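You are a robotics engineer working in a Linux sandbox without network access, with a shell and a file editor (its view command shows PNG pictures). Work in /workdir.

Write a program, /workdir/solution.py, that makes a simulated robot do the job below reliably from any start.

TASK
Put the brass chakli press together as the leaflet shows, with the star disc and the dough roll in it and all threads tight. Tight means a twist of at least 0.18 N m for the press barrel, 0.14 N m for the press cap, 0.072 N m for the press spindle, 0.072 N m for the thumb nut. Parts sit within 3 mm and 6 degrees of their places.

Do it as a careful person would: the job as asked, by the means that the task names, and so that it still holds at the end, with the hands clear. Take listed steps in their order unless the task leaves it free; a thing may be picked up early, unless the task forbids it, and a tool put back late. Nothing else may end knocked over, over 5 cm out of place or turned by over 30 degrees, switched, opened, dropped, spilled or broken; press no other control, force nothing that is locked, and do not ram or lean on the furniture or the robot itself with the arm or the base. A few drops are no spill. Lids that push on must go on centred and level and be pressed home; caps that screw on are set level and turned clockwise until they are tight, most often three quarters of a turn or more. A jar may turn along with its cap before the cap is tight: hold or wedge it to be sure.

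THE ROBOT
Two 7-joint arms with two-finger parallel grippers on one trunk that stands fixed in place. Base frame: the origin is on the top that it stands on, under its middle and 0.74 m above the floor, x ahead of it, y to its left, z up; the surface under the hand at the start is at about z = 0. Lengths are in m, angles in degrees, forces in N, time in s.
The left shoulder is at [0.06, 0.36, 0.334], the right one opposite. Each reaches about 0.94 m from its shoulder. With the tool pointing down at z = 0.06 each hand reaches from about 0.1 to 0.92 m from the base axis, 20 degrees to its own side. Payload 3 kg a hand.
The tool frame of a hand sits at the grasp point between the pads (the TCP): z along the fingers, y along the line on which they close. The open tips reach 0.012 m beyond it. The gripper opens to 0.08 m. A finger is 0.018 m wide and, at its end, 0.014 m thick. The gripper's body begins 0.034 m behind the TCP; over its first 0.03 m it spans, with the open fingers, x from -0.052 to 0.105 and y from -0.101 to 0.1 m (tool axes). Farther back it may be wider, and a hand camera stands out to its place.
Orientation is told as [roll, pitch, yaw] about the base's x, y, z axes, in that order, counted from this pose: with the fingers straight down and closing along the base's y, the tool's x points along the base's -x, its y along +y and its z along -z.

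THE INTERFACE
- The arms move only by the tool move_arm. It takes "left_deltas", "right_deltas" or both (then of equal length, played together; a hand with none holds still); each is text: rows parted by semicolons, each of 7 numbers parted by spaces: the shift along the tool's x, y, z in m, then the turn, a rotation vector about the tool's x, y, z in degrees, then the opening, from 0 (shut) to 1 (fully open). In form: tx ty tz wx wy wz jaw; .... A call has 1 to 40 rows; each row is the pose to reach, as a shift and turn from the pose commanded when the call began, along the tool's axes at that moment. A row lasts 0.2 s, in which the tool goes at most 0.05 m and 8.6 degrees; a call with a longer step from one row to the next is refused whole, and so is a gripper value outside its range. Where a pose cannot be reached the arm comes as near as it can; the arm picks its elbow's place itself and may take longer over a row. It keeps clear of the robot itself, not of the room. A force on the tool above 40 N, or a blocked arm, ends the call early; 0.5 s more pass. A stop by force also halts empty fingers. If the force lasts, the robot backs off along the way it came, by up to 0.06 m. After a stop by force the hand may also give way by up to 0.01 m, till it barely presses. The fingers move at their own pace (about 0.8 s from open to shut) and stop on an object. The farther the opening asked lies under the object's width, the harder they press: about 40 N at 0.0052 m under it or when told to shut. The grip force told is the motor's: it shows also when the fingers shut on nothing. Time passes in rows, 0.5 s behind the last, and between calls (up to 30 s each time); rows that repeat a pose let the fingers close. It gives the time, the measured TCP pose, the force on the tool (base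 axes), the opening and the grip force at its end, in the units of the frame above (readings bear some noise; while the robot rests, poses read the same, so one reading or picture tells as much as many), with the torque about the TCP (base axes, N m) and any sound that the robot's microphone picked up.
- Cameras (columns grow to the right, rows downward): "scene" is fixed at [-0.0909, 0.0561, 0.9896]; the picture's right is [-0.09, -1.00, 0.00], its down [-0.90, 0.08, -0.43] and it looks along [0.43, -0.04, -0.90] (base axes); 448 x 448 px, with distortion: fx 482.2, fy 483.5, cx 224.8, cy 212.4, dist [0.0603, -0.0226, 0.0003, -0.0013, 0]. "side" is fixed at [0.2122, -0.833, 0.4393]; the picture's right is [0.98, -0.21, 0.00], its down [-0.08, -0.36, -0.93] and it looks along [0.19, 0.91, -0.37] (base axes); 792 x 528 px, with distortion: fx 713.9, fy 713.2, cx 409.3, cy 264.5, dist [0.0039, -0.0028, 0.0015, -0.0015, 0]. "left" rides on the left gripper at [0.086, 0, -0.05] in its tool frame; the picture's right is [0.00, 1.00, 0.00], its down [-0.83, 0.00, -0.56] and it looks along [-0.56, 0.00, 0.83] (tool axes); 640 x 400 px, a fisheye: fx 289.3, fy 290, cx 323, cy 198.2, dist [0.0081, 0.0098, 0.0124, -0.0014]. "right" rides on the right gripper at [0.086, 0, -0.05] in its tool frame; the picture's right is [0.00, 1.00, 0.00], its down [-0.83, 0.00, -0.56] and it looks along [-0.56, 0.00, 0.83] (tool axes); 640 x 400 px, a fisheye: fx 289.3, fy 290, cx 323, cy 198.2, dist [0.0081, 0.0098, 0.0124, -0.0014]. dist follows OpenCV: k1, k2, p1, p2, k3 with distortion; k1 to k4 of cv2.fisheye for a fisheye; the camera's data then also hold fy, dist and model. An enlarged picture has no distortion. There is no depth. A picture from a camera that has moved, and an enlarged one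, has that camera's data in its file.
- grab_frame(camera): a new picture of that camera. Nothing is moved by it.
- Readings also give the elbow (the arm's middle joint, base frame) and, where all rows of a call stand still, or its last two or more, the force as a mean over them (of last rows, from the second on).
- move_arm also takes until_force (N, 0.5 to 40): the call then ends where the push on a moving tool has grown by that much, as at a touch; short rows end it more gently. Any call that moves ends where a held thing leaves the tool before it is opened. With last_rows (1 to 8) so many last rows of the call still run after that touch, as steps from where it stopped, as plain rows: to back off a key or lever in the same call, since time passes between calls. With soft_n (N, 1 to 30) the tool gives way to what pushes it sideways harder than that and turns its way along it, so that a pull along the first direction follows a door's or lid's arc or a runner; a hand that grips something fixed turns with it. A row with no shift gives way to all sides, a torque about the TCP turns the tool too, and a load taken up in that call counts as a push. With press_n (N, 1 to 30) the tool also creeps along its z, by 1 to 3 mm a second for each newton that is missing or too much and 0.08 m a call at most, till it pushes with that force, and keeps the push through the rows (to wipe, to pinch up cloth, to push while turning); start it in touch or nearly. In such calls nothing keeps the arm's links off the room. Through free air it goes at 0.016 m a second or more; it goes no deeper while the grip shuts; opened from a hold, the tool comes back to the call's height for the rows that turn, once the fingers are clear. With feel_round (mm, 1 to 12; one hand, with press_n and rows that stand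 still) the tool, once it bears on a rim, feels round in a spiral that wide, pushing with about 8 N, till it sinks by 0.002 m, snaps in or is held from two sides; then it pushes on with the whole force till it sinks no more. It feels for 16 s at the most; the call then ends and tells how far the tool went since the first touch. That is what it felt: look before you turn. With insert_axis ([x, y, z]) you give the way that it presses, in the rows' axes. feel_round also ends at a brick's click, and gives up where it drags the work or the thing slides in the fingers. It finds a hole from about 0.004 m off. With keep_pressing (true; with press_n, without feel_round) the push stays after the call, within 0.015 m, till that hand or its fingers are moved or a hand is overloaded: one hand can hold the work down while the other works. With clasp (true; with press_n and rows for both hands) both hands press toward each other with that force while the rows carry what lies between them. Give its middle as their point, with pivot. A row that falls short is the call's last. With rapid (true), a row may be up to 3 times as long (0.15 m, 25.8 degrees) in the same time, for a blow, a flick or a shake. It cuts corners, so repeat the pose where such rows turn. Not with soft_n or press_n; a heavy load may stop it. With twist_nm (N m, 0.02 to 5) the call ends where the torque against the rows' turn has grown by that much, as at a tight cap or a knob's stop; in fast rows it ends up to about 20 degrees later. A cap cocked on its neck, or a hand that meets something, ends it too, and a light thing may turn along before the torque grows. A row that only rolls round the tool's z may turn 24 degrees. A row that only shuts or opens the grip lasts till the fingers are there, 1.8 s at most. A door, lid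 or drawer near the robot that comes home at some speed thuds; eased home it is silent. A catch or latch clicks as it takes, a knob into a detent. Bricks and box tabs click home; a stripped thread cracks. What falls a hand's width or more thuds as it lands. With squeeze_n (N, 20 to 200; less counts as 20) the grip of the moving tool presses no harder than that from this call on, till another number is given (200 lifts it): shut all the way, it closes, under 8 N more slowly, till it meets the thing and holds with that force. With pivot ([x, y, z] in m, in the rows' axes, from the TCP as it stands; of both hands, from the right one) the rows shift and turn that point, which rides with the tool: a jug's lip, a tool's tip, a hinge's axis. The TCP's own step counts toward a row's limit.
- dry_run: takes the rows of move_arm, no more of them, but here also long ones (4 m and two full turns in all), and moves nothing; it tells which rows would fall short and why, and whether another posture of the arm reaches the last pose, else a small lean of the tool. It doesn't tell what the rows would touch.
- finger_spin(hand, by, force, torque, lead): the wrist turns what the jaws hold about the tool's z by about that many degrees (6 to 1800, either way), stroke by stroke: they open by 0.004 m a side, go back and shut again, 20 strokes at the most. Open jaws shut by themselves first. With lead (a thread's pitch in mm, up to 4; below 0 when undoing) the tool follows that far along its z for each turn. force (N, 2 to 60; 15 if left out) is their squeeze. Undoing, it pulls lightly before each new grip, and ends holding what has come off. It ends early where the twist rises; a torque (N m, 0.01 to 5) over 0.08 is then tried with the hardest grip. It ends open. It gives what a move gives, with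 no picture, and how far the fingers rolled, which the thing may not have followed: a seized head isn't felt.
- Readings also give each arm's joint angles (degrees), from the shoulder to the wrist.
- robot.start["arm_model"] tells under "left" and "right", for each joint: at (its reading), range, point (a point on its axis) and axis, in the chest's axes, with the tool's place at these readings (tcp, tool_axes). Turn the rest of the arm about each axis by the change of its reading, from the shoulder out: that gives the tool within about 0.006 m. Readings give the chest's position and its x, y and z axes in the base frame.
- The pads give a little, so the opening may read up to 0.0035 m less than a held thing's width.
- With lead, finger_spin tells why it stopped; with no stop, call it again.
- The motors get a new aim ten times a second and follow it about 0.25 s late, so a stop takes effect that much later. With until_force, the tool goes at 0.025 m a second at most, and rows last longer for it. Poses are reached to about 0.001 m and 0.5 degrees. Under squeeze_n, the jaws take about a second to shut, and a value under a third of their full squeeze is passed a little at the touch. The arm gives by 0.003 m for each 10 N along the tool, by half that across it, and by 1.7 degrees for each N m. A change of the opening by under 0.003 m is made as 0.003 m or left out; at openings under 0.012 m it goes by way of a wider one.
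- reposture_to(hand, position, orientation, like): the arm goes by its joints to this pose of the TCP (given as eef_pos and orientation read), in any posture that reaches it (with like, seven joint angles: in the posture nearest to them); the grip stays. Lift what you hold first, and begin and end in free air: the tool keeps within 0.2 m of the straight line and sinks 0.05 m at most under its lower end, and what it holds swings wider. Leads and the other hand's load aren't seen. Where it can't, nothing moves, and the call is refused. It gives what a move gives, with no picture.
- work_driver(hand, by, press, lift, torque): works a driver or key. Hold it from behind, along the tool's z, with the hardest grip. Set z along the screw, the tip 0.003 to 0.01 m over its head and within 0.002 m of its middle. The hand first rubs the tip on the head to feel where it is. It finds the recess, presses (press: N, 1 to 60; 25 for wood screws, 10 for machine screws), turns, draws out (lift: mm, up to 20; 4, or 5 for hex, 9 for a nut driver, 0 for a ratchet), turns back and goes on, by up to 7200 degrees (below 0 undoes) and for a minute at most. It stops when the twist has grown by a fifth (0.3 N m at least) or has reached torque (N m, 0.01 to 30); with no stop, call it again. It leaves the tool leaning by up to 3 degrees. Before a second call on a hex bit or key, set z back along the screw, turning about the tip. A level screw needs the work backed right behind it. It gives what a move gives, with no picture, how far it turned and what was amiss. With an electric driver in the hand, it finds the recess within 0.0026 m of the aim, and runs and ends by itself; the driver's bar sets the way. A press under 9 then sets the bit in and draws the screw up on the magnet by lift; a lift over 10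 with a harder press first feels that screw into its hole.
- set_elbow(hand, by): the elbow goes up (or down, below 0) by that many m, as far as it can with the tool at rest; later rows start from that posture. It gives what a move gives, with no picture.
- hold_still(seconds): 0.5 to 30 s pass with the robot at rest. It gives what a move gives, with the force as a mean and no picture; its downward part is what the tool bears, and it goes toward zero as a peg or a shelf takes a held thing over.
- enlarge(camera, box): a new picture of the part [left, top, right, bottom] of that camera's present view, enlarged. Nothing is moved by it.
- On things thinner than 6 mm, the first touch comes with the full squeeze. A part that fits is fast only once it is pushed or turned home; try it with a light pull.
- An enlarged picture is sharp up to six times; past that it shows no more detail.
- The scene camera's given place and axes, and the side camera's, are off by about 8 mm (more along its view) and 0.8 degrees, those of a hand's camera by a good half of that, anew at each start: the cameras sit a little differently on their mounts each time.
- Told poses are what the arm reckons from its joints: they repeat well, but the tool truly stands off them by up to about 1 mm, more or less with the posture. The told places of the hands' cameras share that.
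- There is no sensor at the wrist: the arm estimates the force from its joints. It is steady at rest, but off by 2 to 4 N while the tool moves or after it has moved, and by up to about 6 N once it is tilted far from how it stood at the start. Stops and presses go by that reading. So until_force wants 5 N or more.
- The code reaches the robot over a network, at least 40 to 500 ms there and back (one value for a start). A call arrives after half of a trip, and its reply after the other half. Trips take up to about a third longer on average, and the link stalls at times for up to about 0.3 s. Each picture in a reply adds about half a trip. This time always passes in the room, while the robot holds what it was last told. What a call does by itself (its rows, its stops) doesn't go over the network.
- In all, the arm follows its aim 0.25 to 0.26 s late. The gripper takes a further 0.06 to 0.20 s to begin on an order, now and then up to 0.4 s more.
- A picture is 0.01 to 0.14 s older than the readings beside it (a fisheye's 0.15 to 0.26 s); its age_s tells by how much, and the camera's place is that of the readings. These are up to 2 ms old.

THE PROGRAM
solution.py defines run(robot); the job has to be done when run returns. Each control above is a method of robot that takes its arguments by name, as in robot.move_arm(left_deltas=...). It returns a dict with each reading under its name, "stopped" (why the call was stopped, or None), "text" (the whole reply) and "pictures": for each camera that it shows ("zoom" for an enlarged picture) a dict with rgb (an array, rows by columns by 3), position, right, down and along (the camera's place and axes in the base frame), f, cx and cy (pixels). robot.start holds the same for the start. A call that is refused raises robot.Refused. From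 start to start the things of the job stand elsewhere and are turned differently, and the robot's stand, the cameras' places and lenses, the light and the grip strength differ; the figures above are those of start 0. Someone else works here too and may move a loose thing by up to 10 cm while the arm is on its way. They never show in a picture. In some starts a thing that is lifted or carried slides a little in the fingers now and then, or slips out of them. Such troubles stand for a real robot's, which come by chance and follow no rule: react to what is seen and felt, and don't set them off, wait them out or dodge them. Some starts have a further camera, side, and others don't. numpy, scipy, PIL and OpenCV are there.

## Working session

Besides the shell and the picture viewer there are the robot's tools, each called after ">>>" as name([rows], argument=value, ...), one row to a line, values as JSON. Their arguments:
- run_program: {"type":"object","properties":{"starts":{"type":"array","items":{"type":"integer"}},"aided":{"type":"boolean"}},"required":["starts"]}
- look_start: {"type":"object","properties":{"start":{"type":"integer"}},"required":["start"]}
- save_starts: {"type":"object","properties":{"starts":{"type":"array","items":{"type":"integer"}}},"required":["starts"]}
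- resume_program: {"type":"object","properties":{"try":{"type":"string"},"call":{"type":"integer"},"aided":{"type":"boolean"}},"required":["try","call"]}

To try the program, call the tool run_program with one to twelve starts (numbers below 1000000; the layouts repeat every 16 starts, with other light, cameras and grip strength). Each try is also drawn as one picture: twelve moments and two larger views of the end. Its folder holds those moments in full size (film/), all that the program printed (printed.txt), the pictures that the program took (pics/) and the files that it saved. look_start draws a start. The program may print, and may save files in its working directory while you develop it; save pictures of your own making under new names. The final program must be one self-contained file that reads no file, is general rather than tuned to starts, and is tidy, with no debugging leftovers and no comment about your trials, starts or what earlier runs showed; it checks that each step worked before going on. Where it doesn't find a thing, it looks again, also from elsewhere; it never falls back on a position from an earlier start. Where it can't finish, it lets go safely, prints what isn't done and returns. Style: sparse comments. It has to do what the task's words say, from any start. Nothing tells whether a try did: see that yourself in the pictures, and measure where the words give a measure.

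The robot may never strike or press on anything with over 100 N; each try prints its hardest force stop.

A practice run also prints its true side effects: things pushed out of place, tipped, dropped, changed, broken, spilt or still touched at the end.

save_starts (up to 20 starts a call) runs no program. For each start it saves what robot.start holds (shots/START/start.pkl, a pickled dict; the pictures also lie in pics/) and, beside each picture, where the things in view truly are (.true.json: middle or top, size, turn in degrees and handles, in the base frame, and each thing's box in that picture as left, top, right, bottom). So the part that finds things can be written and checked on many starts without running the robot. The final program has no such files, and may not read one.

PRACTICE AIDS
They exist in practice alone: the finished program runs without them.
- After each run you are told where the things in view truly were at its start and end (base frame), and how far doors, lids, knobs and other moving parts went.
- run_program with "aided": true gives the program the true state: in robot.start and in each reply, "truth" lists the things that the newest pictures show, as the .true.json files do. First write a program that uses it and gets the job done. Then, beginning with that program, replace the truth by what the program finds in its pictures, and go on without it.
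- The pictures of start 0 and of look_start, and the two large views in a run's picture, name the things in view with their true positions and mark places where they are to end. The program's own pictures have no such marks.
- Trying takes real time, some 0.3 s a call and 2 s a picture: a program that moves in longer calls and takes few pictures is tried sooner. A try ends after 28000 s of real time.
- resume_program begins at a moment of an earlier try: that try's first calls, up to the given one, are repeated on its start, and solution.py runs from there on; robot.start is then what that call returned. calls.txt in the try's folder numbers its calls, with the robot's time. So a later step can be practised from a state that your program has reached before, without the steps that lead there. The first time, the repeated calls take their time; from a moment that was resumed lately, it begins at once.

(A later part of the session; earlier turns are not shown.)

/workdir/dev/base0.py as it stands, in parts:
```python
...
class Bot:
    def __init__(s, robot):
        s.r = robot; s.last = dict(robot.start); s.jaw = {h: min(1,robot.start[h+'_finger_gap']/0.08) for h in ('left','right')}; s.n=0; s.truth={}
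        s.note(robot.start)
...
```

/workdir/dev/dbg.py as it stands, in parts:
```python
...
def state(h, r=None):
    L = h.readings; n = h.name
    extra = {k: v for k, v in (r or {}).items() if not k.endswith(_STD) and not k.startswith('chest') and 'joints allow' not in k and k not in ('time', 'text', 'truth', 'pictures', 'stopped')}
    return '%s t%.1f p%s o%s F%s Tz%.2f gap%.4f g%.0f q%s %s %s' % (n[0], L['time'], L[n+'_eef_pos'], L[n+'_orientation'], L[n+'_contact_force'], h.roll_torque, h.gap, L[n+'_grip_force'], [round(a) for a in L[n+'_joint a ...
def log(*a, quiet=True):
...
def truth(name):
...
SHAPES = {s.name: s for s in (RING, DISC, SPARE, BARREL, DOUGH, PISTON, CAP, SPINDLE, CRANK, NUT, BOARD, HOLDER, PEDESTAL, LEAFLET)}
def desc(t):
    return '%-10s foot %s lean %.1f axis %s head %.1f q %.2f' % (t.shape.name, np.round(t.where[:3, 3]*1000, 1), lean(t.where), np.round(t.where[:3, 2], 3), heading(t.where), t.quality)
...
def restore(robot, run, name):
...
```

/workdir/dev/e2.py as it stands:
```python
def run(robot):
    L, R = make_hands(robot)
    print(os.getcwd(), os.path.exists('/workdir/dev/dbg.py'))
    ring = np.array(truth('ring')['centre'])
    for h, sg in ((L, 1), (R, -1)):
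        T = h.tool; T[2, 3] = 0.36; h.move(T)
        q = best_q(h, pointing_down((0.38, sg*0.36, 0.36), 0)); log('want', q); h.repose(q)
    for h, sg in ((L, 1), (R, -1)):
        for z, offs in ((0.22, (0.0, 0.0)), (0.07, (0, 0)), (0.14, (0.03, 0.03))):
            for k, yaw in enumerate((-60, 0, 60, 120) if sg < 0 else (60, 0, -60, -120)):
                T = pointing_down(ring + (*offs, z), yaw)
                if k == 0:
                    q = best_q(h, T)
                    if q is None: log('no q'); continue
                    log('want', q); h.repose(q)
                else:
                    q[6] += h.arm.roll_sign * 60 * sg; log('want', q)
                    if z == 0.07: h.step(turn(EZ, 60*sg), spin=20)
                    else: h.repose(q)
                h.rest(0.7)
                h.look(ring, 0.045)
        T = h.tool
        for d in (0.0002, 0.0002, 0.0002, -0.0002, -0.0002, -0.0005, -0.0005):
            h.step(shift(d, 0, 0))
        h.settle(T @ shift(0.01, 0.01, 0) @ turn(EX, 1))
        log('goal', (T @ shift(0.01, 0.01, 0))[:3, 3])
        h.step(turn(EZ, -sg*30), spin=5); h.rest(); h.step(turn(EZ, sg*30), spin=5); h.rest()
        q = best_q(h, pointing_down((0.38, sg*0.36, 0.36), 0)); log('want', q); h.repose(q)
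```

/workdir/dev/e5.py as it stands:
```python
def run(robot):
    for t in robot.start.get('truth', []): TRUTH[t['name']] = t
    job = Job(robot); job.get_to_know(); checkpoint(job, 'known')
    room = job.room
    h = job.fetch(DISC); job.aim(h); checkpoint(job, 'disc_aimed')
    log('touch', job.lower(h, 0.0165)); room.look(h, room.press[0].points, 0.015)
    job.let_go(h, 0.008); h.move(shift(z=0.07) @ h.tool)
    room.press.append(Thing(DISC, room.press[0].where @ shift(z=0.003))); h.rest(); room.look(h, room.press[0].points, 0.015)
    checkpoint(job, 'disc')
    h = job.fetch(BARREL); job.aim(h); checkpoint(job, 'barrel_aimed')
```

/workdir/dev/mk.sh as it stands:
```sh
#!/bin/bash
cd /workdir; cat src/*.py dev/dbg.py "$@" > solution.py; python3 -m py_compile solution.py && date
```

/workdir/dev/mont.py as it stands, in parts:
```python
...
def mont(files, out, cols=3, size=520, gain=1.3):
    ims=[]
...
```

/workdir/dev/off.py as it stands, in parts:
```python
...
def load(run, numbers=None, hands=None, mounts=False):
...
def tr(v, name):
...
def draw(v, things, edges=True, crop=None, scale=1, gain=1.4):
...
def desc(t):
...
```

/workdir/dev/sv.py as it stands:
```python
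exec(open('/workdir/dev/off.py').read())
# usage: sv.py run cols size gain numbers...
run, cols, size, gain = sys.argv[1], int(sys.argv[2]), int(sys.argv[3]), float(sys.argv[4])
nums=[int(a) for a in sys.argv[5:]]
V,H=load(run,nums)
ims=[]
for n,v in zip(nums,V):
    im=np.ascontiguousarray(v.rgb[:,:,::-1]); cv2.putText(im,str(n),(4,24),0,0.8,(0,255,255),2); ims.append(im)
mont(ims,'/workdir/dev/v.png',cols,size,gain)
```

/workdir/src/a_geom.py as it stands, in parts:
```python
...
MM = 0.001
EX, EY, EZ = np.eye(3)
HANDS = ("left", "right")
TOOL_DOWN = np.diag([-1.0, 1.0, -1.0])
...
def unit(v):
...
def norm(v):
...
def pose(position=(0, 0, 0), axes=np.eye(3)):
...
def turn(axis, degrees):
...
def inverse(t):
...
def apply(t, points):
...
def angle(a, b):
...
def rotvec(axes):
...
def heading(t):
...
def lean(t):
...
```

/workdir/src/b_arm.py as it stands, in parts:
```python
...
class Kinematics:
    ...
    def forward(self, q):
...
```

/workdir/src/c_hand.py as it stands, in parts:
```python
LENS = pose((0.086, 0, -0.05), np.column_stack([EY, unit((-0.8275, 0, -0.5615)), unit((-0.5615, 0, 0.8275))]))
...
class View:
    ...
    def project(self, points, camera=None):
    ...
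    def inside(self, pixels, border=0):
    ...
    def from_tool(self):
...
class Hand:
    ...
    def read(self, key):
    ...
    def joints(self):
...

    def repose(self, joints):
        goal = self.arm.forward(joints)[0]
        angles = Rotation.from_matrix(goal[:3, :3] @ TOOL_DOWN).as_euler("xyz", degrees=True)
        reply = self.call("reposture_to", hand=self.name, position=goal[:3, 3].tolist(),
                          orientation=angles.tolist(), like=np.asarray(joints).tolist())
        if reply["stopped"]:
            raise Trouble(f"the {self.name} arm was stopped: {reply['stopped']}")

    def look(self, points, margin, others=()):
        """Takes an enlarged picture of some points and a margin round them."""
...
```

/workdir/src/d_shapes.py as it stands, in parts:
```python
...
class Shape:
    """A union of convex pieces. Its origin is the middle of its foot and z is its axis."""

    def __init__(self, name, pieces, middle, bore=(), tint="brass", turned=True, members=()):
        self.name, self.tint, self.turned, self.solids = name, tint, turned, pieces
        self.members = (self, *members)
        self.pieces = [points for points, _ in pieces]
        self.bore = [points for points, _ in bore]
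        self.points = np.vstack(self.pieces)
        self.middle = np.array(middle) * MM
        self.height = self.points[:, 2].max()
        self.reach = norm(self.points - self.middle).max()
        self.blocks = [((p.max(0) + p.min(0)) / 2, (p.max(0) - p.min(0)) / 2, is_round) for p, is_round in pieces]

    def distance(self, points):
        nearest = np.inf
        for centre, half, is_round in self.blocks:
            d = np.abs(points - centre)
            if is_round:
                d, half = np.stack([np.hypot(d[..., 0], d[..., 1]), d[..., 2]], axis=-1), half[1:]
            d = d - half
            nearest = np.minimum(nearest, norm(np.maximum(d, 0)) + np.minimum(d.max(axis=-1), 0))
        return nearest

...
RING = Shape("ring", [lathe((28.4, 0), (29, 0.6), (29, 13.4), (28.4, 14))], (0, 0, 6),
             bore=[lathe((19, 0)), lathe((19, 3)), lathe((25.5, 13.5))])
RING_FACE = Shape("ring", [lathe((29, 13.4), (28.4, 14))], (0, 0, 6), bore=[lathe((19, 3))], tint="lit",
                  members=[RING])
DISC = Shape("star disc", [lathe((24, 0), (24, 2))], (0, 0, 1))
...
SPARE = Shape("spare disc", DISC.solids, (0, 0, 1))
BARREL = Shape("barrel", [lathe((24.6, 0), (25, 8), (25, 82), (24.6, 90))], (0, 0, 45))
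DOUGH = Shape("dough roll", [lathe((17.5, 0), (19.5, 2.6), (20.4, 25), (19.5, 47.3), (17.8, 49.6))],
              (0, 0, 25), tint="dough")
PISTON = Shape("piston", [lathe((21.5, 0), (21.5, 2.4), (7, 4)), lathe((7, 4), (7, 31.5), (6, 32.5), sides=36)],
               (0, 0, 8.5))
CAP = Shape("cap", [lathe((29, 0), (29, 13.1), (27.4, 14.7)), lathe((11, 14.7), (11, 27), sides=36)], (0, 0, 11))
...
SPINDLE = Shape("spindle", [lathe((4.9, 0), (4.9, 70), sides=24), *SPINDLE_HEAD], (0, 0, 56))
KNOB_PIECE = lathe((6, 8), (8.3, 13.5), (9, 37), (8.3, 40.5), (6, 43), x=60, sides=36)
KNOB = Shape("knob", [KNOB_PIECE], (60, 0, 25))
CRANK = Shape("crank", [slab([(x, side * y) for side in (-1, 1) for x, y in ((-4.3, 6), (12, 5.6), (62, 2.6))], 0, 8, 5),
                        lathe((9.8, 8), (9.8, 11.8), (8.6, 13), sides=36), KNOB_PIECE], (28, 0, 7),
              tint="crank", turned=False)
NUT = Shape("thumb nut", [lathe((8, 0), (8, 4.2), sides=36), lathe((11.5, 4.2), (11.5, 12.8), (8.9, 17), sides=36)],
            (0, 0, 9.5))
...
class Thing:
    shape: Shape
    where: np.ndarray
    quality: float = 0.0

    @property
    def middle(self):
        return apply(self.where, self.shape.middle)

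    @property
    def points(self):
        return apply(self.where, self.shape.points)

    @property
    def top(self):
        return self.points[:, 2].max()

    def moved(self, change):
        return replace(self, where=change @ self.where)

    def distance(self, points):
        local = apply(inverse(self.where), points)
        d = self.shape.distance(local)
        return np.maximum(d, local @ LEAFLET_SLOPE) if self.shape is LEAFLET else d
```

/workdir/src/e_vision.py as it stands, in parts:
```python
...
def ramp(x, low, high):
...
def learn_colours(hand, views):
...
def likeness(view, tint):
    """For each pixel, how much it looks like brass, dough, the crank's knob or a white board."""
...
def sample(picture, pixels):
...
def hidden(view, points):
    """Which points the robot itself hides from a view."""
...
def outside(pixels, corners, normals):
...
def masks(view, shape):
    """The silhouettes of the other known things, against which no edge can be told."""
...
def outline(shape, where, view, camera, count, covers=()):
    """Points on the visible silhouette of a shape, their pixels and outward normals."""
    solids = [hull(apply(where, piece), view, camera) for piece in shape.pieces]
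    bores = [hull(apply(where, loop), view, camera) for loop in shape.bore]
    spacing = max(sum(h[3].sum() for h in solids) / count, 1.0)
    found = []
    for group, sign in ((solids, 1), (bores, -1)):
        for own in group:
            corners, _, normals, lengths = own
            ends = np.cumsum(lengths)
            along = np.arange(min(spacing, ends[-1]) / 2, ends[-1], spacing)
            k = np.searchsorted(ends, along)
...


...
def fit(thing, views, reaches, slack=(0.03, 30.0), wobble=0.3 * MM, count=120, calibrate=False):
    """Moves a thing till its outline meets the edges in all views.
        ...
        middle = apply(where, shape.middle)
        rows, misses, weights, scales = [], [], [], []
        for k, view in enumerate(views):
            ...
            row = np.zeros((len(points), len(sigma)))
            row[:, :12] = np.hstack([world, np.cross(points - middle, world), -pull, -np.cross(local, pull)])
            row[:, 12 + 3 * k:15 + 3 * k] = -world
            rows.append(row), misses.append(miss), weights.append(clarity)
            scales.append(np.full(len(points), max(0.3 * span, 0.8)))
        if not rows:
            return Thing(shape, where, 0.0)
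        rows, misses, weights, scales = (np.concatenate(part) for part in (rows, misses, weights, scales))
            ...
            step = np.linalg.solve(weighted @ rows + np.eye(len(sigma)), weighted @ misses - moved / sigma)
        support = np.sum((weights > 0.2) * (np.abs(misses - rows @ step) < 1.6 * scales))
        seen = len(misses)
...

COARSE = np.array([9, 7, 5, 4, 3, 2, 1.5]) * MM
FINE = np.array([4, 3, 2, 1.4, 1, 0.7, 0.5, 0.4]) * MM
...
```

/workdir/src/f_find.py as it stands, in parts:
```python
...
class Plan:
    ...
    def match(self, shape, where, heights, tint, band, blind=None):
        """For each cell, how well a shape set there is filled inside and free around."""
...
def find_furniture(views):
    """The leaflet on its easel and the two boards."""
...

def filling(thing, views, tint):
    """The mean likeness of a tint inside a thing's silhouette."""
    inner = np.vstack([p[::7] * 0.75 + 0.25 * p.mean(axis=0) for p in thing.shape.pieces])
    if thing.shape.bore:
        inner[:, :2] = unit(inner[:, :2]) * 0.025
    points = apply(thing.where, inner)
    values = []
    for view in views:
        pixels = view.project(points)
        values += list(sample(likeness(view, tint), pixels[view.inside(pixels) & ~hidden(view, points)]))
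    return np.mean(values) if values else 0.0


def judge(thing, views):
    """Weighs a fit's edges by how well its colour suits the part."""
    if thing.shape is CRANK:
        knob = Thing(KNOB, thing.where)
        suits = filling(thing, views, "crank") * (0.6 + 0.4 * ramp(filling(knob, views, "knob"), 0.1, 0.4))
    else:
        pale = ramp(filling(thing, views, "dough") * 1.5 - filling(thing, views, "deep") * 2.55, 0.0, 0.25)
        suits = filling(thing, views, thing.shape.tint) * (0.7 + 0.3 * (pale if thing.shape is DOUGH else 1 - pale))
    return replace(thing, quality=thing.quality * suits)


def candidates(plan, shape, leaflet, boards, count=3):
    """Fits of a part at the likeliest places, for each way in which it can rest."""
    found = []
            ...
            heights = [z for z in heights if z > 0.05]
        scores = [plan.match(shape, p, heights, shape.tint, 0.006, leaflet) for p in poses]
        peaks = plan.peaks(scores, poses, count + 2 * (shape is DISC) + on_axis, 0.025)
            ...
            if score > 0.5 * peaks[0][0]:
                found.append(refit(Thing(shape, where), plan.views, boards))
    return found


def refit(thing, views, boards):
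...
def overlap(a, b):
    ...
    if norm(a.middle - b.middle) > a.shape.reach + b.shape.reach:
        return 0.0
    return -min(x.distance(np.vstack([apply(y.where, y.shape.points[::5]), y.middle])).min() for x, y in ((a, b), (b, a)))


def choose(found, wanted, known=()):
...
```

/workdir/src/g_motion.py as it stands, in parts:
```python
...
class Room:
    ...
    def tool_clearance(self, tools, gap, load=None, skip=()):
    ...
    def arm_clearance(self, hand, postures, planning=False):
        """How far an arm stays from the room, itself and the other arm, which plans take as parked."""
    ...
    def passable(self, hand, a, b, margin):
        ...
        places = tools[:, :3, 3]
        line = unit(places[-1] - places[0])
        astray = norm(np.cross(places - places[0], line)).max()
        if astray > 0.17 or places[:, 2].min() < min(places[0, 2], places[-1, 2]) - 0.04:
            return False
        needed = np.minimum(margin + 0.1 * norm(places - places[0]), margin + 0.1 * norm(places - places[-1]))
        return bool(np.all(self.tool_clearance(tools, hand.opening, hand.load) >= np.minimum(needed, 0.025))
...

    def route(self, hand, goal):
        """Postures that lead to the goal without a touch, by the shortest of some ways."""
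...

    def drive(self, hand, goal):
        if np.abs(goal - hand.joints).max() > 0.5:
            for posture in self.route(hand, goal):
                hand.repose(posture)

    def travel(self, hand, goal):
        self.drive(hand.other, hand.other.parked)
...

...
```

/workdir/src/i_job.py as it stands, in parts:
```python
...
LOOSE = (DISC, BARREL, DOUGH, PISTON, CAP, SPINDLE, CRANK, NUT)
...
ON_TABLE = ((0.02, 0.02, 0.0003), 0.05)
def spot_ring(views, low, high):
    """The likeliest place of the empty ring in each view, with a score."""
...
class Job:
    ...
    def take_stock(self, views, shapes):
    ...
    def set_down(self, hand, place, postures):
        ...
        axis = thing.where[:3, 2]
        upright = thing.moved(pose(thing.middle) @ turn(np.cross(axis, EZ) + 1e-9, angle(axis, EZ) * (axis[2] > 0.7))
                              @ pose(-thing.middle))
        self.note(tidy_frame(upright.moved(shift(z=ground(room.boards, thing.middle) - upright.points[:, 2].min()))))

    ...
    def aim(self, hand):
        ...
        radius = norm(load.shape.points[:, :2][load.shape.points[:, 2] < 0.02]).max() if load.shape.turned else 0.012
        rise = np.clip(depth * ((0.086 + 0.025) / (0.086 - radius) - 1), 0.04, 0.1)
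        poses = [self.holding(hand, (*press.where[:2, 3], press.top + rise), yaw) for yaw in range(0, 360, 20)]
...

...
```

View /workdir/dev/v.png

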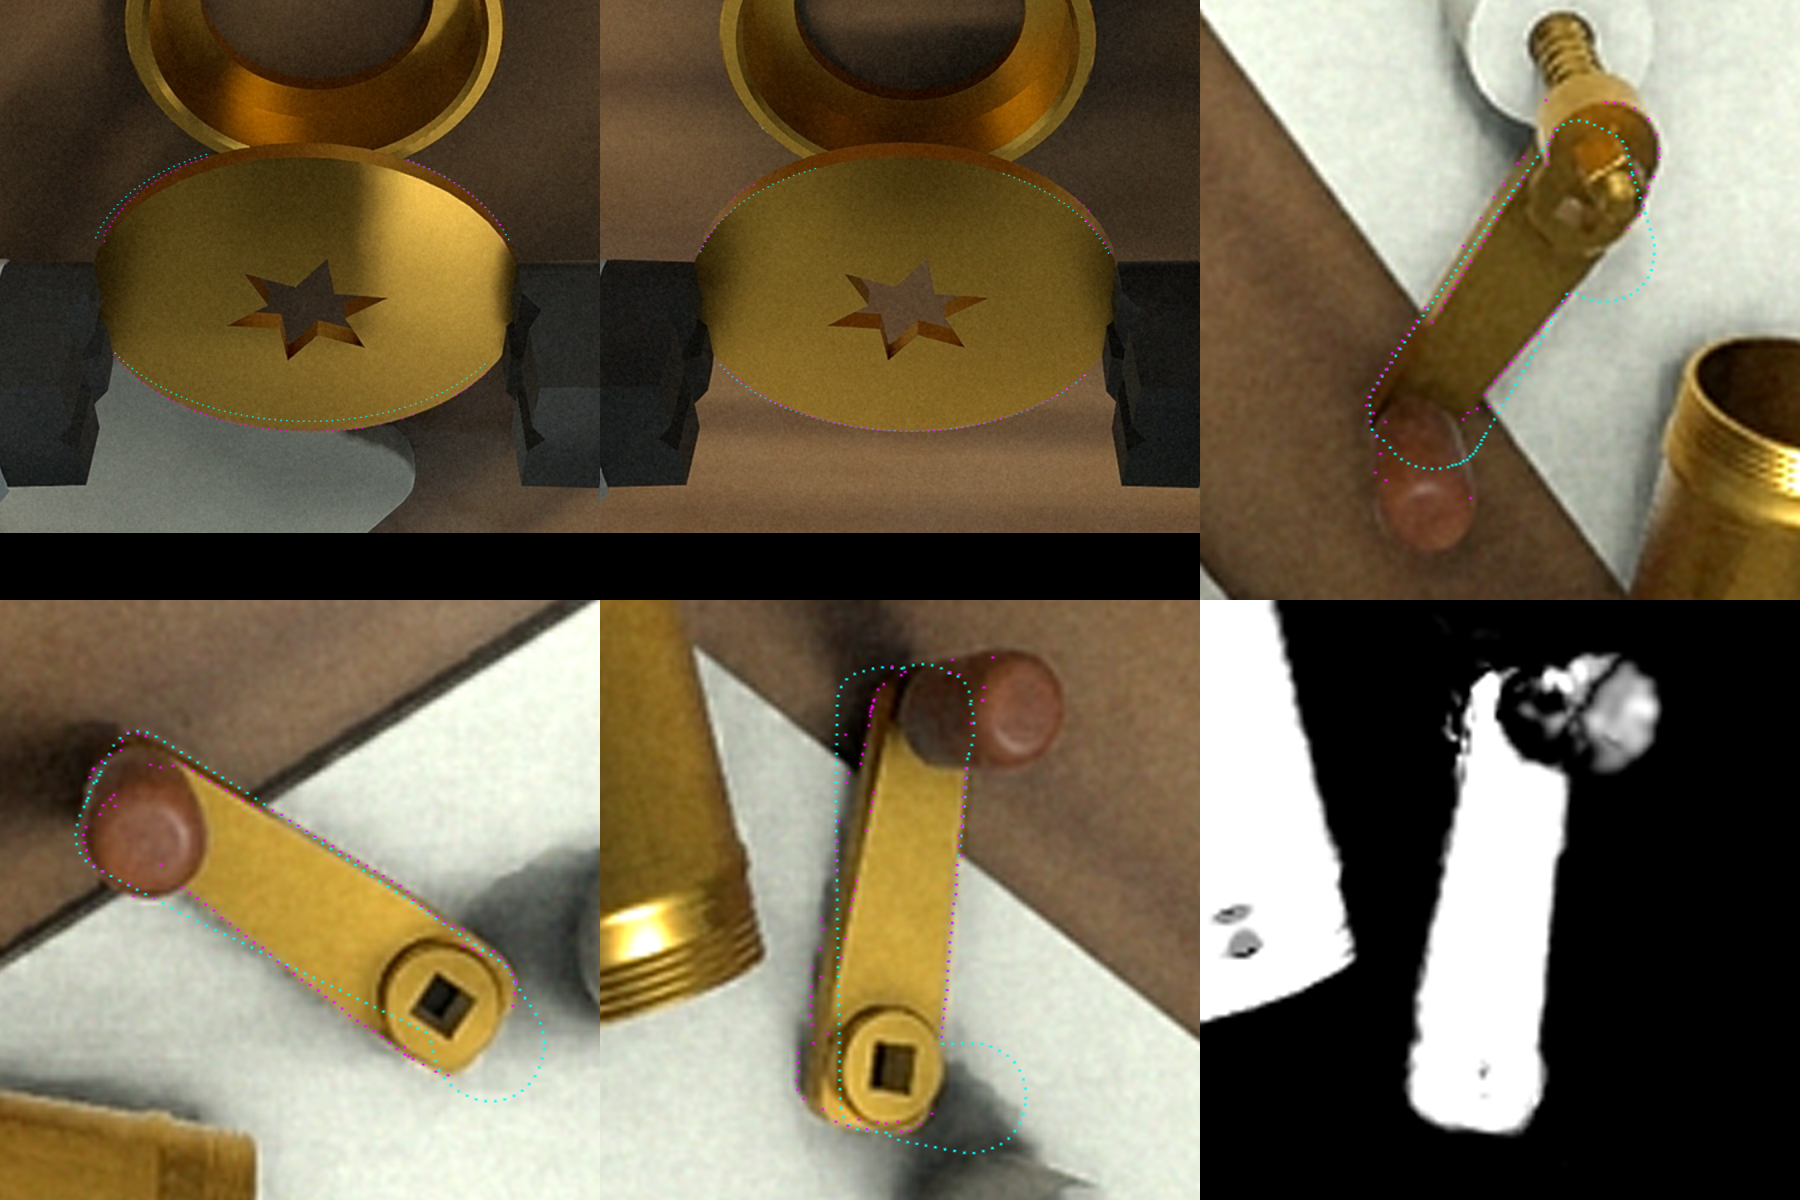

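```bash
cd /workdir && cat > dev/ed.py <<'EOF'
def sub(f, a, b, n=1):
    f='/workdir/'+f; s=open(f).read(); assert a in s, (f,a); open(f,'w').write(s.replace(a,b,n))
def cut(f, a, b, new):
    f='/workdir/'+f; s=open(f).read(); i=s.index(a); j=s.index(b,i) if b else len(s); open(f,'w').write(s[:i]+new+s[j:])
EOF
python3 - <<'EOF'
exec(open('/workdir/dev/ed.py').read())
sub('src/c_hand.py','''    @property
    def camera(self):
        return self.told @ self.hand.mount
''','''    @property
    def lens(self):
        return self.tool @ LENS @ self.hand.mount

    @property
    def camera(self):
        return self.lens @ inverse(self.tool @ LENS) @ self.told
''')
sub('src/e_vision.py','''            row[:, :12] = np.hstack([world, np.cross(points - middle, world), -pull, -np.cross(local, pull)])
''','''            push = -world @ view.lens[:3, :3]
            row[:, :12] = np.hstack([world, np.cross(points - middle, world),
                                     push, np.cross(apply(inverse(view.lens), points), push)])
''')
sub('src/e_vision.py','''            scales.append(np.full(len(points), max(0.3 * span, 0.8)))
''','''            scales.append(np.full(len(points), max(0.3 * span, 0.8)))
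            allowed.append(np.full(len(points), max(0.5 * span, 0.6 * MM * scale, 1.3)))
''')
sub('src/e_vision.py',"rows, misses, weights, scales = [], [], [], []","rows, misses, weights, scales, allowed = [], [], [], [], []")
sub('src/e_vision.py',"< 1.6 * scales))","< np.concatenate(allowed)))")
sub('src/e_vision.py','''    for group, sign in ((solids, 1), (bores, -1)):
        for own in group:
''','''    for group, sign in ((solids, 1), (bores, -1)):
        for own in group[:shape.bright]:
''')
sub('src/d_shapes.py','''turned=True, members=()):''','''turned=True, members=(), bright=None):''')
sub('src/d_shapes.py','''        self.members = (self, *members)''','''        self.members, self.bright = (self, *members), bright''')
sub('src/d_shapes.py','''(28, 0, 7),
              tint="crank", turned=False)''','''(28, 0, 7),
              turned=False, bright=2)''')
sub('src/d_shapes.py','''"""A union of convex pieces. Its origin is the middle of its foot and z is its axis."""''','''"""A union of convex pieces. Its origin is the middle of its foot and z is its axis.

    With bright, only so many of the pieces have a colour whose edge can be told.
    """''')
cut('src/f_find.py','def filling(','def candidates(','''def filling(thing, views, tint):
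    """The mean likeness of a tint inside a thing's silhouette."""
    inner = np.vstack([p[::7] * 0.75 + 0.25 * p.mean(axis=0) for p in thing.shape.pieces[:thing.shape.bright]])
    if thing.shape.bore:
        inner[:, :2] = unit(inner[:, :2]) * 0.025
    points = apply(thing.where, inner)
    values = []
    for view in views:
        pixels = view.project(points)
        seen = view.inside(pixels) & ~hidden(view, points)
        for cover in masks(view, thing.shape):
            seen &= outside(pixels, *cover) > 0
        values += list(sample(likeness(view, tint), pixels[seen]))
    return np.mean(values) if values else 0.0


def judge(thing, views):
    """Weighs a fit's edges by how well its colour suits the part."""
    suits = ramp(filling(thing, views, thing.shape.tint), 0.2, 0.8)
    if thing.shape is CRANK:
        knob = Thing(KNOB, thing.where)
        suits *= 0.5 + 0.5 * ramp(filling(knob, views, "knob") - 0.3 * filling(knob, views, "white"), 0.0, 0.25)
    return replace(thing, quality=thing.quality * suits)


''')
sub('src/d_shapes.py','''KNOB = Shape("knob", [KNOB_PIECE], (60, 0, 25))
''','')
sub('src/d_shapes.py','''NUT = Shape(''','''KNOB = Shape("knob", [KNOB_PIECE], (60, 0, 25), members=[CRANK])
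NUT = Shape(''')
sub('src/f_find.py','''        scores = [plan.match(shape, p, heights, shape.tint, 0.006, leaflet) for p in poses]''','''        tint = "crank" if shape is CRANK else shape.tint
        scores = [plan.match(shape, p, heights, tint, 0.006, leaflet) for p in poses]''')
sub('src/f_find.py','''                found.append(refit(Thing(shape, where), plan.views, boards))
''','''                thing = Thing(shape, where)
                ways = [thing] + [thing.turned(EZ, 180)] * (shape is CRANK)
                found += [refit(way, plan.views, boards) for way in ways]
''')
sub('src/d_shapes.py','''    def distance(self, points):
        local = apply(inverse(self.where), points)''','''    def turned(self, axis, degrees):
        return self.moved(pose(self.middle) @ turn(axis, degrees) @ pose(-self.middle))

    def distance(self, points):
        local = apply(inverse(self.where), points)''')
sub('src/i_job.py','''        upright = thing.moved(pose(thing.middle) @ turn(np.cross(axis, EZ) + 1e-9, angle(axis, EZ) * (axis[2] > 0.7))
                              @ pose(-thing.middle))
''','''        upright = thing.turned(np.cross(axis, EZ), angle(axis, EZ) * (axis[2] > 0.7))
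''')
# router: split legs that stray from the straight line
sub('src/g_motion.py','''        line = unit(places[-1] - places[0])
        astray = norm(np.cross(places - places[0], line)).max()
        if astray > 0.17 or places[:, 2].min() < min(places[0, 2], places[-1, 2]) - 0.04:
            return False
''','')
cut('src/g_motion.py','    def drive(','    def travel(','''    def drive(self, hand, goal):
        if np.abs(goal - hand.joints).max() > 0.5:
            for posture in self.route(hand, goal):
                hand.repose(posture)

''')
sub('src/c_hand.py','''    def repose(self, joints):
        goal = self.arm.forward(joints)[0]
''','''    def repose(self, joints):
        """Goes straight by the joints, in parts where the tool would swing wide."""
        tools = self.arm.forward(np.linspace(self.joints, joints, 21))
        places, goal = tools[:, :3, 3], tools[-1]
        astray = norm(places - np.linspace(places[0], places[-1], 21)).max()
        if astray > 0.16 or places[:, 2].min() < places[[0, -1], 2].min() - 0.035:
            self.repose((self.joints + joints) / 2)
            return self.repose(joints)
''')
sub('src/i_job.py','(0.086 + 0.025) / (0.086 - radius) - 1), 0.04, 0.1)','(0.086 + 0.033) / (0.086 - radius) - 1), 0.04, 0.11)')
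EOF
cat > dev/t10.py <<'EOF'
# calibration + stock on a run's first 24 views
exec(open('/workdir/dev/off.py').read())
NAMES={DISC:'star',SPARE:'disc',BARREL:'barrel',DOUGH:'dough',PISTON:'piston',CAP:'cap',SPINDLE:'spindle',CRANK:'crank',NUT:'nut'}
def known(r, verbose=True):
    V,H=load(r,range(1,25)); near=[]; wide=[]
    for k,h in enumerate(HANDS):
        S=V[12*k:12*k+6]; C=V[12*k+6:12*k+12]; near+=S[0::2]; wide+=S[1::2]
        learn_colours(H[h],S[0::2])
        t=Thing(RING,pose(np.mean([w[:3,3] for s,w in spot_ring(C,(0.1,-0.3),(0.46,0.36))],axis=0)))
        t=fit(t,C,np.r_[12*MM,COARSE],ON_TABLE,0.15*MM,calibrate=True)
        t=fit(Thing(RING_FACE,t.where),C,FINE[2:],ON_TABLE,0.15*MM,calibrate=True)
        if verbose: print(desc(t),np.round(H[h].mount[:3,3]*1000,1),np.round(np.degrees(rotvec(H[h].mount[:3,:3])),2),'per view max',np.abs([np.round((fit(t,[v],FINE[3:],slack=(0.02,0.05),wobble=1e-6).middle-t.middle)*1000,1) for v in C]).max(0))
    return V,H,near,wide,Thing(RING,t.where)
if __name__=='__main__':
  for r in sys.argv[1:]:
    t0=time.time(); V,H,near,wide,ring=known(r)
    room=types.SimpleNamespace(press=[ring],things=[],stands=[]); room.leaflet,room.boards=find_furniture(wide)
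    job=Job.__new__(Job); job.room=room; job.take_stock(near,LOOSE)
    lf=tr(V[-1],'press leaflet'); print(r,'leaflet q %.2f'%room.leaflet.quality,np.round((room.leaflet.middle-lf['centre'])[:2]*1000),round(heading(room.leaflet.where)-lf['yaw']-90),'boards',np.round([b.quality for b in room.boards],2),'missing',[s.name for s in LOOSE if s not in [t.shape for t in room.things]],'%.0fs'%(time.time()-t0))
    for t in room.things:
        T=min([x for n,x in V[-1].truth.items() if NAMES[t.shape] in n and 'board' not in n],key=lambda x:norm(x['centre']-t.middle))
        c=apply(t.where,(t.shape.points.max(0)+t.shape.points.min(0))/2)
        print('  %-10s q %.2f err %s lean %.0f/%d'%(t.shape.name,t.quality,np.round((c-T['centre'])*1000),lean(t.where),T['tilt']))
EOF
python3 dev/t10.py 007_start12
```

```text
ring       mid [285.1  32.4   6. ] lean 0.0 axis [0. 0. 1.] head 0.0 q 0.93 [ 1.5 -0.2  2.6] [ 0.02  0.09 -0.35] per view max [0.4 0.6 1.2]
ring       mid [283.6  31.7   6. ] lean 0.0 axis [-0. -0.  1.] head 0.0 q 0.98 [  3.9   1.  -11.8] [-0.2   0.27 -0.46] per view max [0.3 0.3 0.6]
007_start12 leaflet q 0.59 [2. 3.] 0 boards [0.9  0.59] missing [] 13s
  dough roll q 0.97 err [-1.  2. -1.] lean 0/0
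  spare disc q 1.00 err [-1.  3. -1.] lean 3/0
  star disc  q 1.00 err [-0.  3. -1.] lean 2/0
  spare disc q 1.00 err [ 0.  3. -1.] lean 1/0
  piston     q 0.95 err [-2.  1. -1.] lean 0/0
  barrel     q 0.79 err [-1.  2. -0.] lean 90/90
  crank      q 0.73 err [-1.  3. -1.] lean 3/0
  spindle    q 0.61 err [-1.  2. -1.] lean 0/0
  cap        q 0.65 err [-1.  2. -3.] lean 2/0
  thumb nut  q 0.72 err [-1.  1. -1.] lean 8/0
```

```bash
cd /workdir && dev/mk.sh dev/e5.py
```

```text
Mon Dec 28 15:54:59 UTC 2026
```

>>> run_program(starts=[12,9], aided=true)

```text
start 12: the program crashed; ended at 171 s after 133 calls; force stops 0; side effects: none; picture: runs/008_start12/film.png
truly, at the start (base frame, m): press ring middle [0.285, 0.03, 0.007], turned -90.0 degrees; star disc middle [0.365, 0.245, 0.023], turned -90.0 degrees; dough roll middle [0.279, 0.235, 0.033], turned 11.0 degrees; press piston middle [0.229, 0.332, 0.025], turned -54.0 degrees; press crank middle [0.401, -0.197, 0.03], turned 25.0 degrees; press barrel middle [0.387, -0.121, 0.033], turned 62.0 degrees; press cap middle [0.245, -0.13, 0.022], turned 158.0 degrees; press spindle middle [0.36, -0.25, 0.059], turned 90.0 degrees; thumb nut middle [0.228, -0.23, 0.017], turned -64.0 degrees; chakli press leaflet middle [0.581, 0.002, 0.133], turned -91.0 degrees; sieve disc middle [0.365, 0.175, 0.023], turned -90.0 degrees; white crank board middle [0.305, -0.185, 0.022], turned -90.0 degrees; ribbon disc middle [0.365, 0.315, 0.023], turned -90.0 degrees; white disc board middle [0.305, 0.245, 0.011], turned -90.0 degrees
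truly, at the end (base frame, m): press ring middle [0.285, 0.03, 0.007], turned -90.0 degrees; star disc middle [0.285, 0.031, 0.004], turned 149.0 degrees; dough roll middle [0.279, 0.235, 0.033], turned 11.0 degrees; press piston middle [0.229, 0.332, 0.025], turned -54.0 degrees; press crank middle [0.401, -0.197, 0.03], turned 25.0 degrees; press barrel middle [0.387, -0.121, 0.033], turned 62.0 degrees; press cap middle [0.245, -0.13, 0.022], turned 158.0 degrees; press spindle middle [0.36, -0.25, 0.059], turned 90.0 degrees; thumb nut middle [0.228, -0.23, 0.017], turned -64.0 degrees; white crank board middle [0.305, -0.185, 0.022], turned -90.0 degrees; chakli press leaflet middle [0.581, 0.002, 0.133], turned -91.0 degrees; sieve disc middle [0.365, 0.175, 0.023], turned -90.0 degrees; white disc board middle [0.305, 0.245, 0.011], turned -90.0 degrees; ribbon disc middle [0.365, 0.315, 0.023], turned -90.0 degrees
CHECKPOINT known call 84 t 107.5
CHECKPOINT disc_aimed call 114 t 145.7
CHECKPOINT disc call 123 t 156.0
Traceback (most recent call last):
  File "solution.py", line 1588, in run
    h = job.fetch(BARREL); job.aim(h); checkpoint(job, 'barrel_aimed')
  File "solution.py", line 1565, in g
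    try: r = f(self, *a, **k)
             ~^^^^^^^^^^^^^^^
  File "solution.py", line 1440, in fetch
    thing, views = self.inspect(pick.hand, thing)
                   ~~~~~~~~~~~~^^^^^^^^^^^^^^^^^^
  File "solution.py", line 1565, in g
    try: r = f(self, *a, **k)
             ~^^^^^^^^^^^^^^^
  File "solution.py", line 1362, in inspect
    views = self.circle(hand, poses, lambda: thing.points[::5], 0.022)
  File "solution.py", line 1354, in circle
    room.travel(hand, posture)
    ~~~~~~~~~~~^^^^^^^^^^^^^^^
  File "solution.py", line 1030, in travel
    self.drive(hand.other, hand.other.parked)
    ~~~~~~~~~~^^^^^^^^^^^^^^^^^^^^^^^^^^^^^^^
  File "solution.py", line 1026, in drive
    for posture in self.route(hand, goal):
                   ~~~~~~~~~~^^^^^^^^^^^^
  File "solution.py", line 1022, in route
    raise Trouble(f"no clear way for the {hand.name} arm")
<run_path>.Trouble: no clear way for the right arm

start 9: the program crashed; ended at 121 s after 93 calls; force stops 0; side effects: none; picture: runs/008_start9/film.png
truly, at the start (base frame, m): press ring middle [0.285, 0.03, 0.007], turned -90.0 degrees; star disc middle [0.365, 0.245, 0.023], turned -90.0 degrees; dough roll middle [0.212, 0.251, 0.033], turned 168.0 degrees; press piston middle [0.284, 0.273, 0.025], turned -36.0 degrees; press crank middle [0.306, -0.337, 0.01], turned -173.0 degrees; press barrel middle [0.4, -0.101, 0.033], turned -60.0 degrees; press cap middle [0.232, -0.165, 0.022], turned -161.0 degrees; press spindle middle [0.36, -0.25, 0.059], turned 90.0 degrees; thumb nut middle [0.436, -0.169, 0.011], turned 97.0 degrees; chakli press leaflet middle [0.569, 0.067, 0.133], turned -91.0 degrees; sieve disc middle [0.365, 0.175, 0.023], turned -90.0 degrees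; white crank board middle [0.305, -0.185, 0.022], turned -90.0 degrees; ribbon disc middle [0.365, 0.315, 0.023], turned -90.0 degrees; white disc board middle [0.305, 0.245, 0.011], turned -90.0 degrees; checked cloth middle [0.521, 0.495, 0.018], its own corners [[0.556, 0.396, 0.001], [0.459, 0.438, 0.001], [0.415, 0.445, 0.002], [0.58, 0.636, 0.004]], 29% lying open
truly, at the end (base frame, m): press ring middle [0.285, 0.03, 0.007], turned -90.0 degrees; star disc middle [0.365, 0.245, 0.023], turned -90.0 degrees; dough roll middle [0.212, 0.251, 0.033], turned 168.0 degrees; press piston middle [0.284, 0.273, 0.025], turned -36.0 degrees; press crank middle [0.306, -0.337, 0.01], turned -173.0 degrees; press barrel middle [0.4, -0.101, 0.033], turned -60.0 degrees; press cap middle [0.232, -0.165, 0.022], turned -161.0 degrees; press spindle middle [0.36, -0.25, 0.059], turned 90.0 degrees; thumb nut middle [0.436, -0.169, 0.011], turned 97.0 degrees; ribbon disc middle [0.365, 0.315, 0.023], turned -90.0 degrees; sieve disc middle [0.365, 0.175, 0.023], turned -90.0 degrees; white disc board middle [0.305, 0.245, 0.011], turned -90.0 degrees; chakli press leaflet middle [0.569, 0.067, 0.133], turned -91.0 degrees; checked cloth middle [0.521, 0.495, 0.018], its own corners [[0.556, 0.396, 0.001], [0.459, 0.438, 0.001], [0.415, 0.445, 0.002], [0.58, 0.636, 0.004]], 29% lying open; white crank board middle [0.305, -0.185, 0.022], turned -90.0 degrees
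CHECKPOINT known call 84 t 109.8
Traceback (most recent call last):
  File "solution.py", line 1583, in run
    h = job.fetch(DISC); job.aim(h); checkpoint(job, 'disc_aimed')
  File "solution.py", line 1565, in g
    try: r = f(self, *a, **k)
             ~^^^^^^^^^^^^^^^
  File "solution.py", line 1436, in fetch
    thing, views = self.inspect(hand, self.known(shape))
                   ~~~~~~~~~~~~^^^^^^^^^^^^^^^^^^^^^^^^^
  File "solution.py", line 1565, in g
    try: r = f(self, *a, **k)
             ~^^^^^^^^^^^^^^^
  File "solution.py", line 1366, in inspect
    raise Trouble(f"the {thing.shape.name} is not where it was")
<run_path>.Trouble: the star disc is not where it was
```

```bash
cd /workdir && cat > dev/lg.sh <<'EOF'
#!/bin/bash
# lg.sh RUN [from-pattern] : compact log
sed -n "/${2:-.}/,\$p" /workdir/runs/$1/log.txt | sed "s/{'head pan, tilt': [^]]*\]}\?//; s/hold_still  {'seconds': 0.5}/rest/; s/move_arm //" | grep -v "^>>\| rest -> \| view [0-9]*$" | cut -c1-${3:-200}
EOF
chmod +x dev/lg.sh; dev/lg.sh 008_start9 "CHECKPOINT known"; grep -A11 "<< take_stock" runs/008_start9/log.txt | cut -c1-150; dev/lg.sh 008_start12 "CHECKPOINT disc call"; grep -E "measure_load|aim" runs/008_start12/log.txt | cut -c1-150; python3 dev/sv.py 008_start9 2 500 1.4 25 26
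```

```text
CHECKPOINT known call 84 t 109.8
<< plan_pick 0.2s star disc  foot [365.  248.5  19.9] lean 1.6 axis [0.016 0.023 1.   ] head -0.0 q 1.00 | pick right cost 0.5 around 75 slant 0 open 64
   #85 1 rows to 0 0 0 0 0 0 1 {'squeeze_n': 200} -> r t110.9 p[0.2829, 0.0298, 0.1346] o[0.0, -0.1, -161.9] F[-0.8, 1.6, -2.2] Tz-0.02 gap0.0800 g0 q[35, 5, 25, 147, -5, 28, -135]  
   #86 reposture_to   -> l t111.8 p[0.2501, 0.5601, 0.5002] o[0.1, -0.2, -20.1] F[-1.2, -0.1, 0.2] Tz0.06 gap0.0800 g0 q[-29, -52, -10, 136, -8, 94, -56]  
   #87 reposture_to   -> r t114.1 p[0.3652, 0.2487, 0.0925] o[-0.1, -0.2, 160.3] F[0.3, 2.4, -2.2] Tz0.09 gap0.0800 g0 q[51, 42, 14, 96, -13, 44, -89]  
   #90 reposture_to   -> l t116.3 p[0.25, 0.5602, 0.5002] o[0.1, -0.2, -20.1] F[-1.1, -0.3, -0.1] Tz0.05 gap0.0800 g0 q[-29, -52, -10, 136, -8, 94, -56]  
   #91 reposture_to   -> r t119.3 p[0.365, 0.2483, 0.0923] o[0.1, 0.0, 60.0] F[1.5, -1.0, -3.3] Tz-0.08 gap0.0800 g0 q[66, 41, -3, 96, 3, 44, 2]  
      fit(inspect) star disc  foot [365.  248.5  19.9] lean 1.6 axis [0.016 0.023 1.   ] head -0.0 q 0.00
<< inspect TROUBLE the star disc is not where it was
<< fetch TROUBLE the star disc is not where it was
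<< take_stock 13.4s dough roll foot [211.  250.6   5.6] lean 0.2 axis [-0.003 -0.003  1.   ] head -0.0 q 0.97
      spare disc foot [363.5 318.8  20. ] lean 2.1 axis [0.017 0.032 0.999] head -0.0 q 1.00
      star disc  foot [365.  248.5  19.9] lean 1.6 axis [0.016 0.023 1.   ] head -0.0 q 1.00
      spare disc foot [365.  248.5  20. ] lean 1.6 axis [0.015 0.024 1.   ] head -0.0 q 1.00
      piston     foot [282.8 274.5   5.6] lean 0.4 axis [-0.004 -0.005  1.   ] head -0.0 q 0.95
      barrel     foot [ 362.8 -126.7   32.7] lean 89.9 axis [0.791 0.612 0.001] head -142.3 q 0.81
      thumb nut  foot [ 426.  -168.8   12.2] lean 89.7 axis [0.991 0.136 0.005] head -172.2 q 0.86
      crank      foot [ 334.1 -310.5   10.8] lean 88.1 axis [ 0.129 -0.991  0.034] head -172.5 q 0.61
      spindle    foot [ 359.9 -249.     8.2] lean 0.2 axis [-0.003  0.001  1.   ] head 0.0 q 0.60
      cap        foot [ 230.5 -165.     6.7] lean 2.5 axis [-0.02   0.038  0.999] head 0.0 q 0.44
<< get_to_know 16.2s 
   #84 hold_still  {'seconds': 0.5} -> l t109.8 p[0.2501, 0.5601, 0.5002] o[0.1, -0.2, -20.1] F[-1.1, 0.0, 0.2] Tz0.07 gap0.0800 g0 q[-29, -52, -10, 1
CHECKPOINT disc call 123 t 156.0
<< plan_pick 0.9s barrel     foot [ 354.9 -153.1   34.4] lean 89.8 axis [0.651 0.759 0.003] head -130.6 q 0.75 | pick right cost 1.0 around 180 slant -45 open 66
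   #124 1 rows to 0 0 0 0 0 0 1 {'squeeze_n': 200} -> r t158.1 p[0.2826, 0.0306, 0.0988] o[-0.2, -2.2, 0.2] F[-0.3, -0.6, -0.8] Tz-0.02 gap0.0801 g0 q[68, 10, -7, 148, -2, 21, 63]  
   #125 reposture_to   -> l t159.1 p[0.2495, 0.5601, 0.4998] o[0.1, 0.0, -20.2] F[0.0, 1.0, -0.6] Tz0.06 gap0.0801 g0 q[-29, -52, -10, 136, -8, 95, -56]  
   #126 reposture_to   -> r t162.4 p[0.3837, -0.1188, 0.13] o[-0.2, 0.0, 79.8] F[0.2, -0.6, -0.4] Tz-0.17 gap0.0801 g0 q[45, -1, -8, 156, 0, 25, -43]  
   #129 reposture_to   -> l t164.6 p[0.2495, 0.56, 0.4998] o[0.1, 0.0, -20.2] F[0.1, 1.1, -0.7] Tz0.06 gap0.0801 g0 q[-29, -52, -10, 136, -8, 95, -56]  
   #130 reposture_to   -> r t167.8 p[0.3843, -0.1191, 0.1298] o[0.1, -0.1, -19.9] F[1.6, -0.3, -1.4] Tz0.01 gap0.0801 g0 q[42, 0, -5, 156, 0, 24, 57]  
      fit(inspect) barrel     foot [ 357.5 -154.1   31.8] lean 89.2 axis [0.645 0.764 0.015] head -62.0 q 0.49
<< inspect 0.3s barrel     foot [415.5 -85.3  33.1] lean 90.8 axis [-0.645 -0.764 -0.015] head -130.2 q 0.49
<< plan_pick 0.8s barrel     foot [415.5 -85.3  33.1] lean 90.8 axis [-0.645 -0.764 -0.015] head -130.2 q 0.49 | pick left cost 2.9 around 180 slant -60 open 66
   #133 1 rows to 0 0 0 0 0 0 1 {'squeeze_n': 200} -> l t170.9 p[0.2495, 0.5601, 0.4998] o[0.1, 0.0, -20.2] F[0.1, 1.1, -0.7] Tz0.07 gap0.0801 g0 q[-29, -52, -10, 136, -8, 95, -56]  
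<< inspect TROUBLE no clear way for the right arm
<< fetch TROUBLE no clear way for the right arm
>> aim right
>> measure_load right 
      fit(measure_load) star disc  foot [-0.7  0.5 12.4] lean 177.7 axis [-0.039 -0.004 -0.999] head -60.0 q 0.49
<< measure_load 0.1s star disc  foot [-0.7  0.5 12.4] lean 177.7 axis [-0.039 -0.004 -0.999] head -60.0 q 0.49
      fit(aim) ring       foot [283.7  31.5  -0.4] lean 0.0 axis [ 0. -0.  1.] head 0.0 q 0.92
<< aim 0.3s ring       foot [283.7  31.5  -0.4] lean 0.0 axis [ 0. -0.  1.] head 0.0 q 0.92
CHECKPOINT disc_aimed call 114 t 145.7
```

View /workdir/dev/v.png

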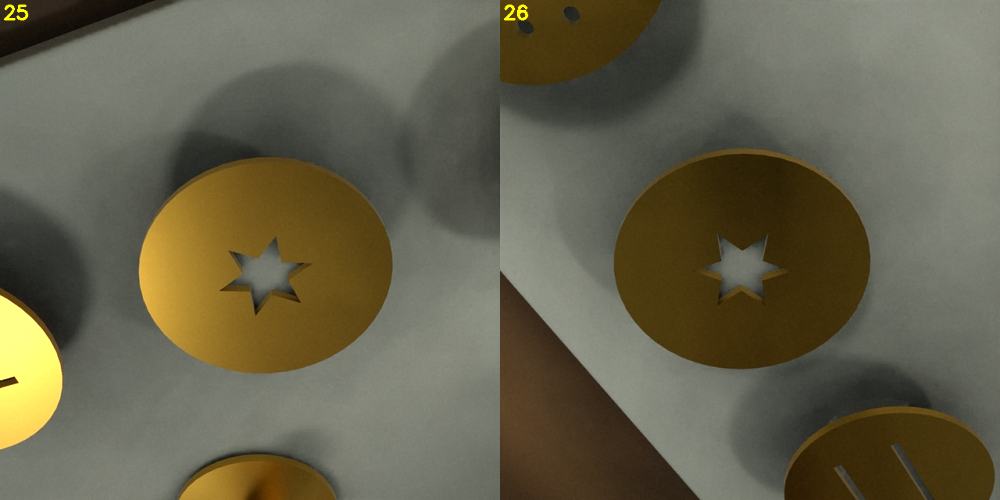

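```bash
cd /workdir && python3 - <<'EOF'
exec(open('/workdir/dev/ed.py').read())
sub('src/f_find.py','''        return 0.0
    return -min(''','''        return 0.0
    if norm(a.middle - b.middle) < 0.014:
        return np.inf
    return -min(''')
sub('src/g_motion.py',"if np.abs(goal - hand.joints).max() > 0.5:","if np.abs(goal - hand.joints).max() > (3.0 if goal is hand.parked else 0.3):")
EOF
cat > dev/offjob.py <<'EOF'
exec(open('/workdir/dev/off.py').read())
import os; os.chdir('/tmp')
exec(open('/workdir/dev/dbg.py').read().replace("def desc(t)","def desc_(t)"))
def offjob(run, name, **joints):
    robot=types.SimpleNamespace(start={}); job=restore(robot,run,name)
    for h in job.hands: setq(h, np.array(joints.get(h.name,h.parked),float))
    return job
def setq(h,q):
    T=h.arm.forward(q)[0]; h.readings.update({h.name+'_joint angles':q,h.name+'_eef_pos':T[:3,3],h.name+'_orientation':Rotation.from_matrix(T[:3,:3]@TOOL_DOWN).as_euler('xyz',degrees=True),h.name+'_finger_gap':h.opening})
def views_of(run,job,nums):
    V,H=load(run,nums,hands={h.name:h for h in job.hands}); return V
def show(ims,cols=2,size=800): mont(ims,'/workdir/dev/v.png',cols,size,1.0)
EOF
cat > dev/t11.py <<'EOF'
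exec(open('/workdir/dev/offjob.py').read())
job=offjob('008_start12','disc',right=[42,0,-5,156,0,24,57]); R=job.hands[1]; room=job.room; R.opening=0.08
Q=np.linspace(R.joints,R.parked,12); print(R.parked); print(room.tool_clearance(R.arm.forward(Q),0.08)); print(room.arm_clearance(R,Q)); print(R.arm.forward(Q)[:,:3,3].T)
job=offjob('008_start12','disc_aimed'); R=job.hands[1]
V=views_of('008_start12',job,[28,29,32,33]); vs=[v.from_tool() for v in V[:2]]
ims=[draw(v,[R.load],scale=3)[700:1700,400:1500] for v in vs]
b=fit(job.known(BARREL),V[2:],np.r_[COARSE,FINE[4:]],(0.01,20)); print(desc(b))
ims+=[draw(v,[b],scale=2) for v in V[2:]]
show(ims,2,900)
EOF
python3 dev/t11.py
```

```text
[-30.3354 -51.1846  -9.418  136.2962  -7.3454  94.4771 -56.8187]
[ 0.0546  0.0655  0.0941  0.1313  0.129   0.1022  0.0509  0.0031 -0.037  -0.0239  0.0003  0.0524]
[ 0.1651  0.1738  0.1666  0.133   0.0986  0.0673  0.0359  0.0006  0.0132 -0.021   0.0266  0.08  ]
[[ 0.381   0.4146  0.4411  0.459   0.467   0.4645  0.4512  0.4274  0.3938  0.3519  0.3032  0.25  ]
 [-0.118  -0.1536 -0.196  -0.2436 -0.2946 -0.3467 -0.3978 -0.4454 -0.4874 -0.5216 -0.5463 -0.56  ]
 [ 0.1258  0.1593  0.1944  0.2305  0.2672  0.304   0.3405  0.3761  0.4104  0.4428  0.4728  0.5   ]]
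barrel     mid [ 386.5 -119.7   32.4] lean 89.2 axis [0.645 0.764 0.015] head -62.0 q 0.49
```

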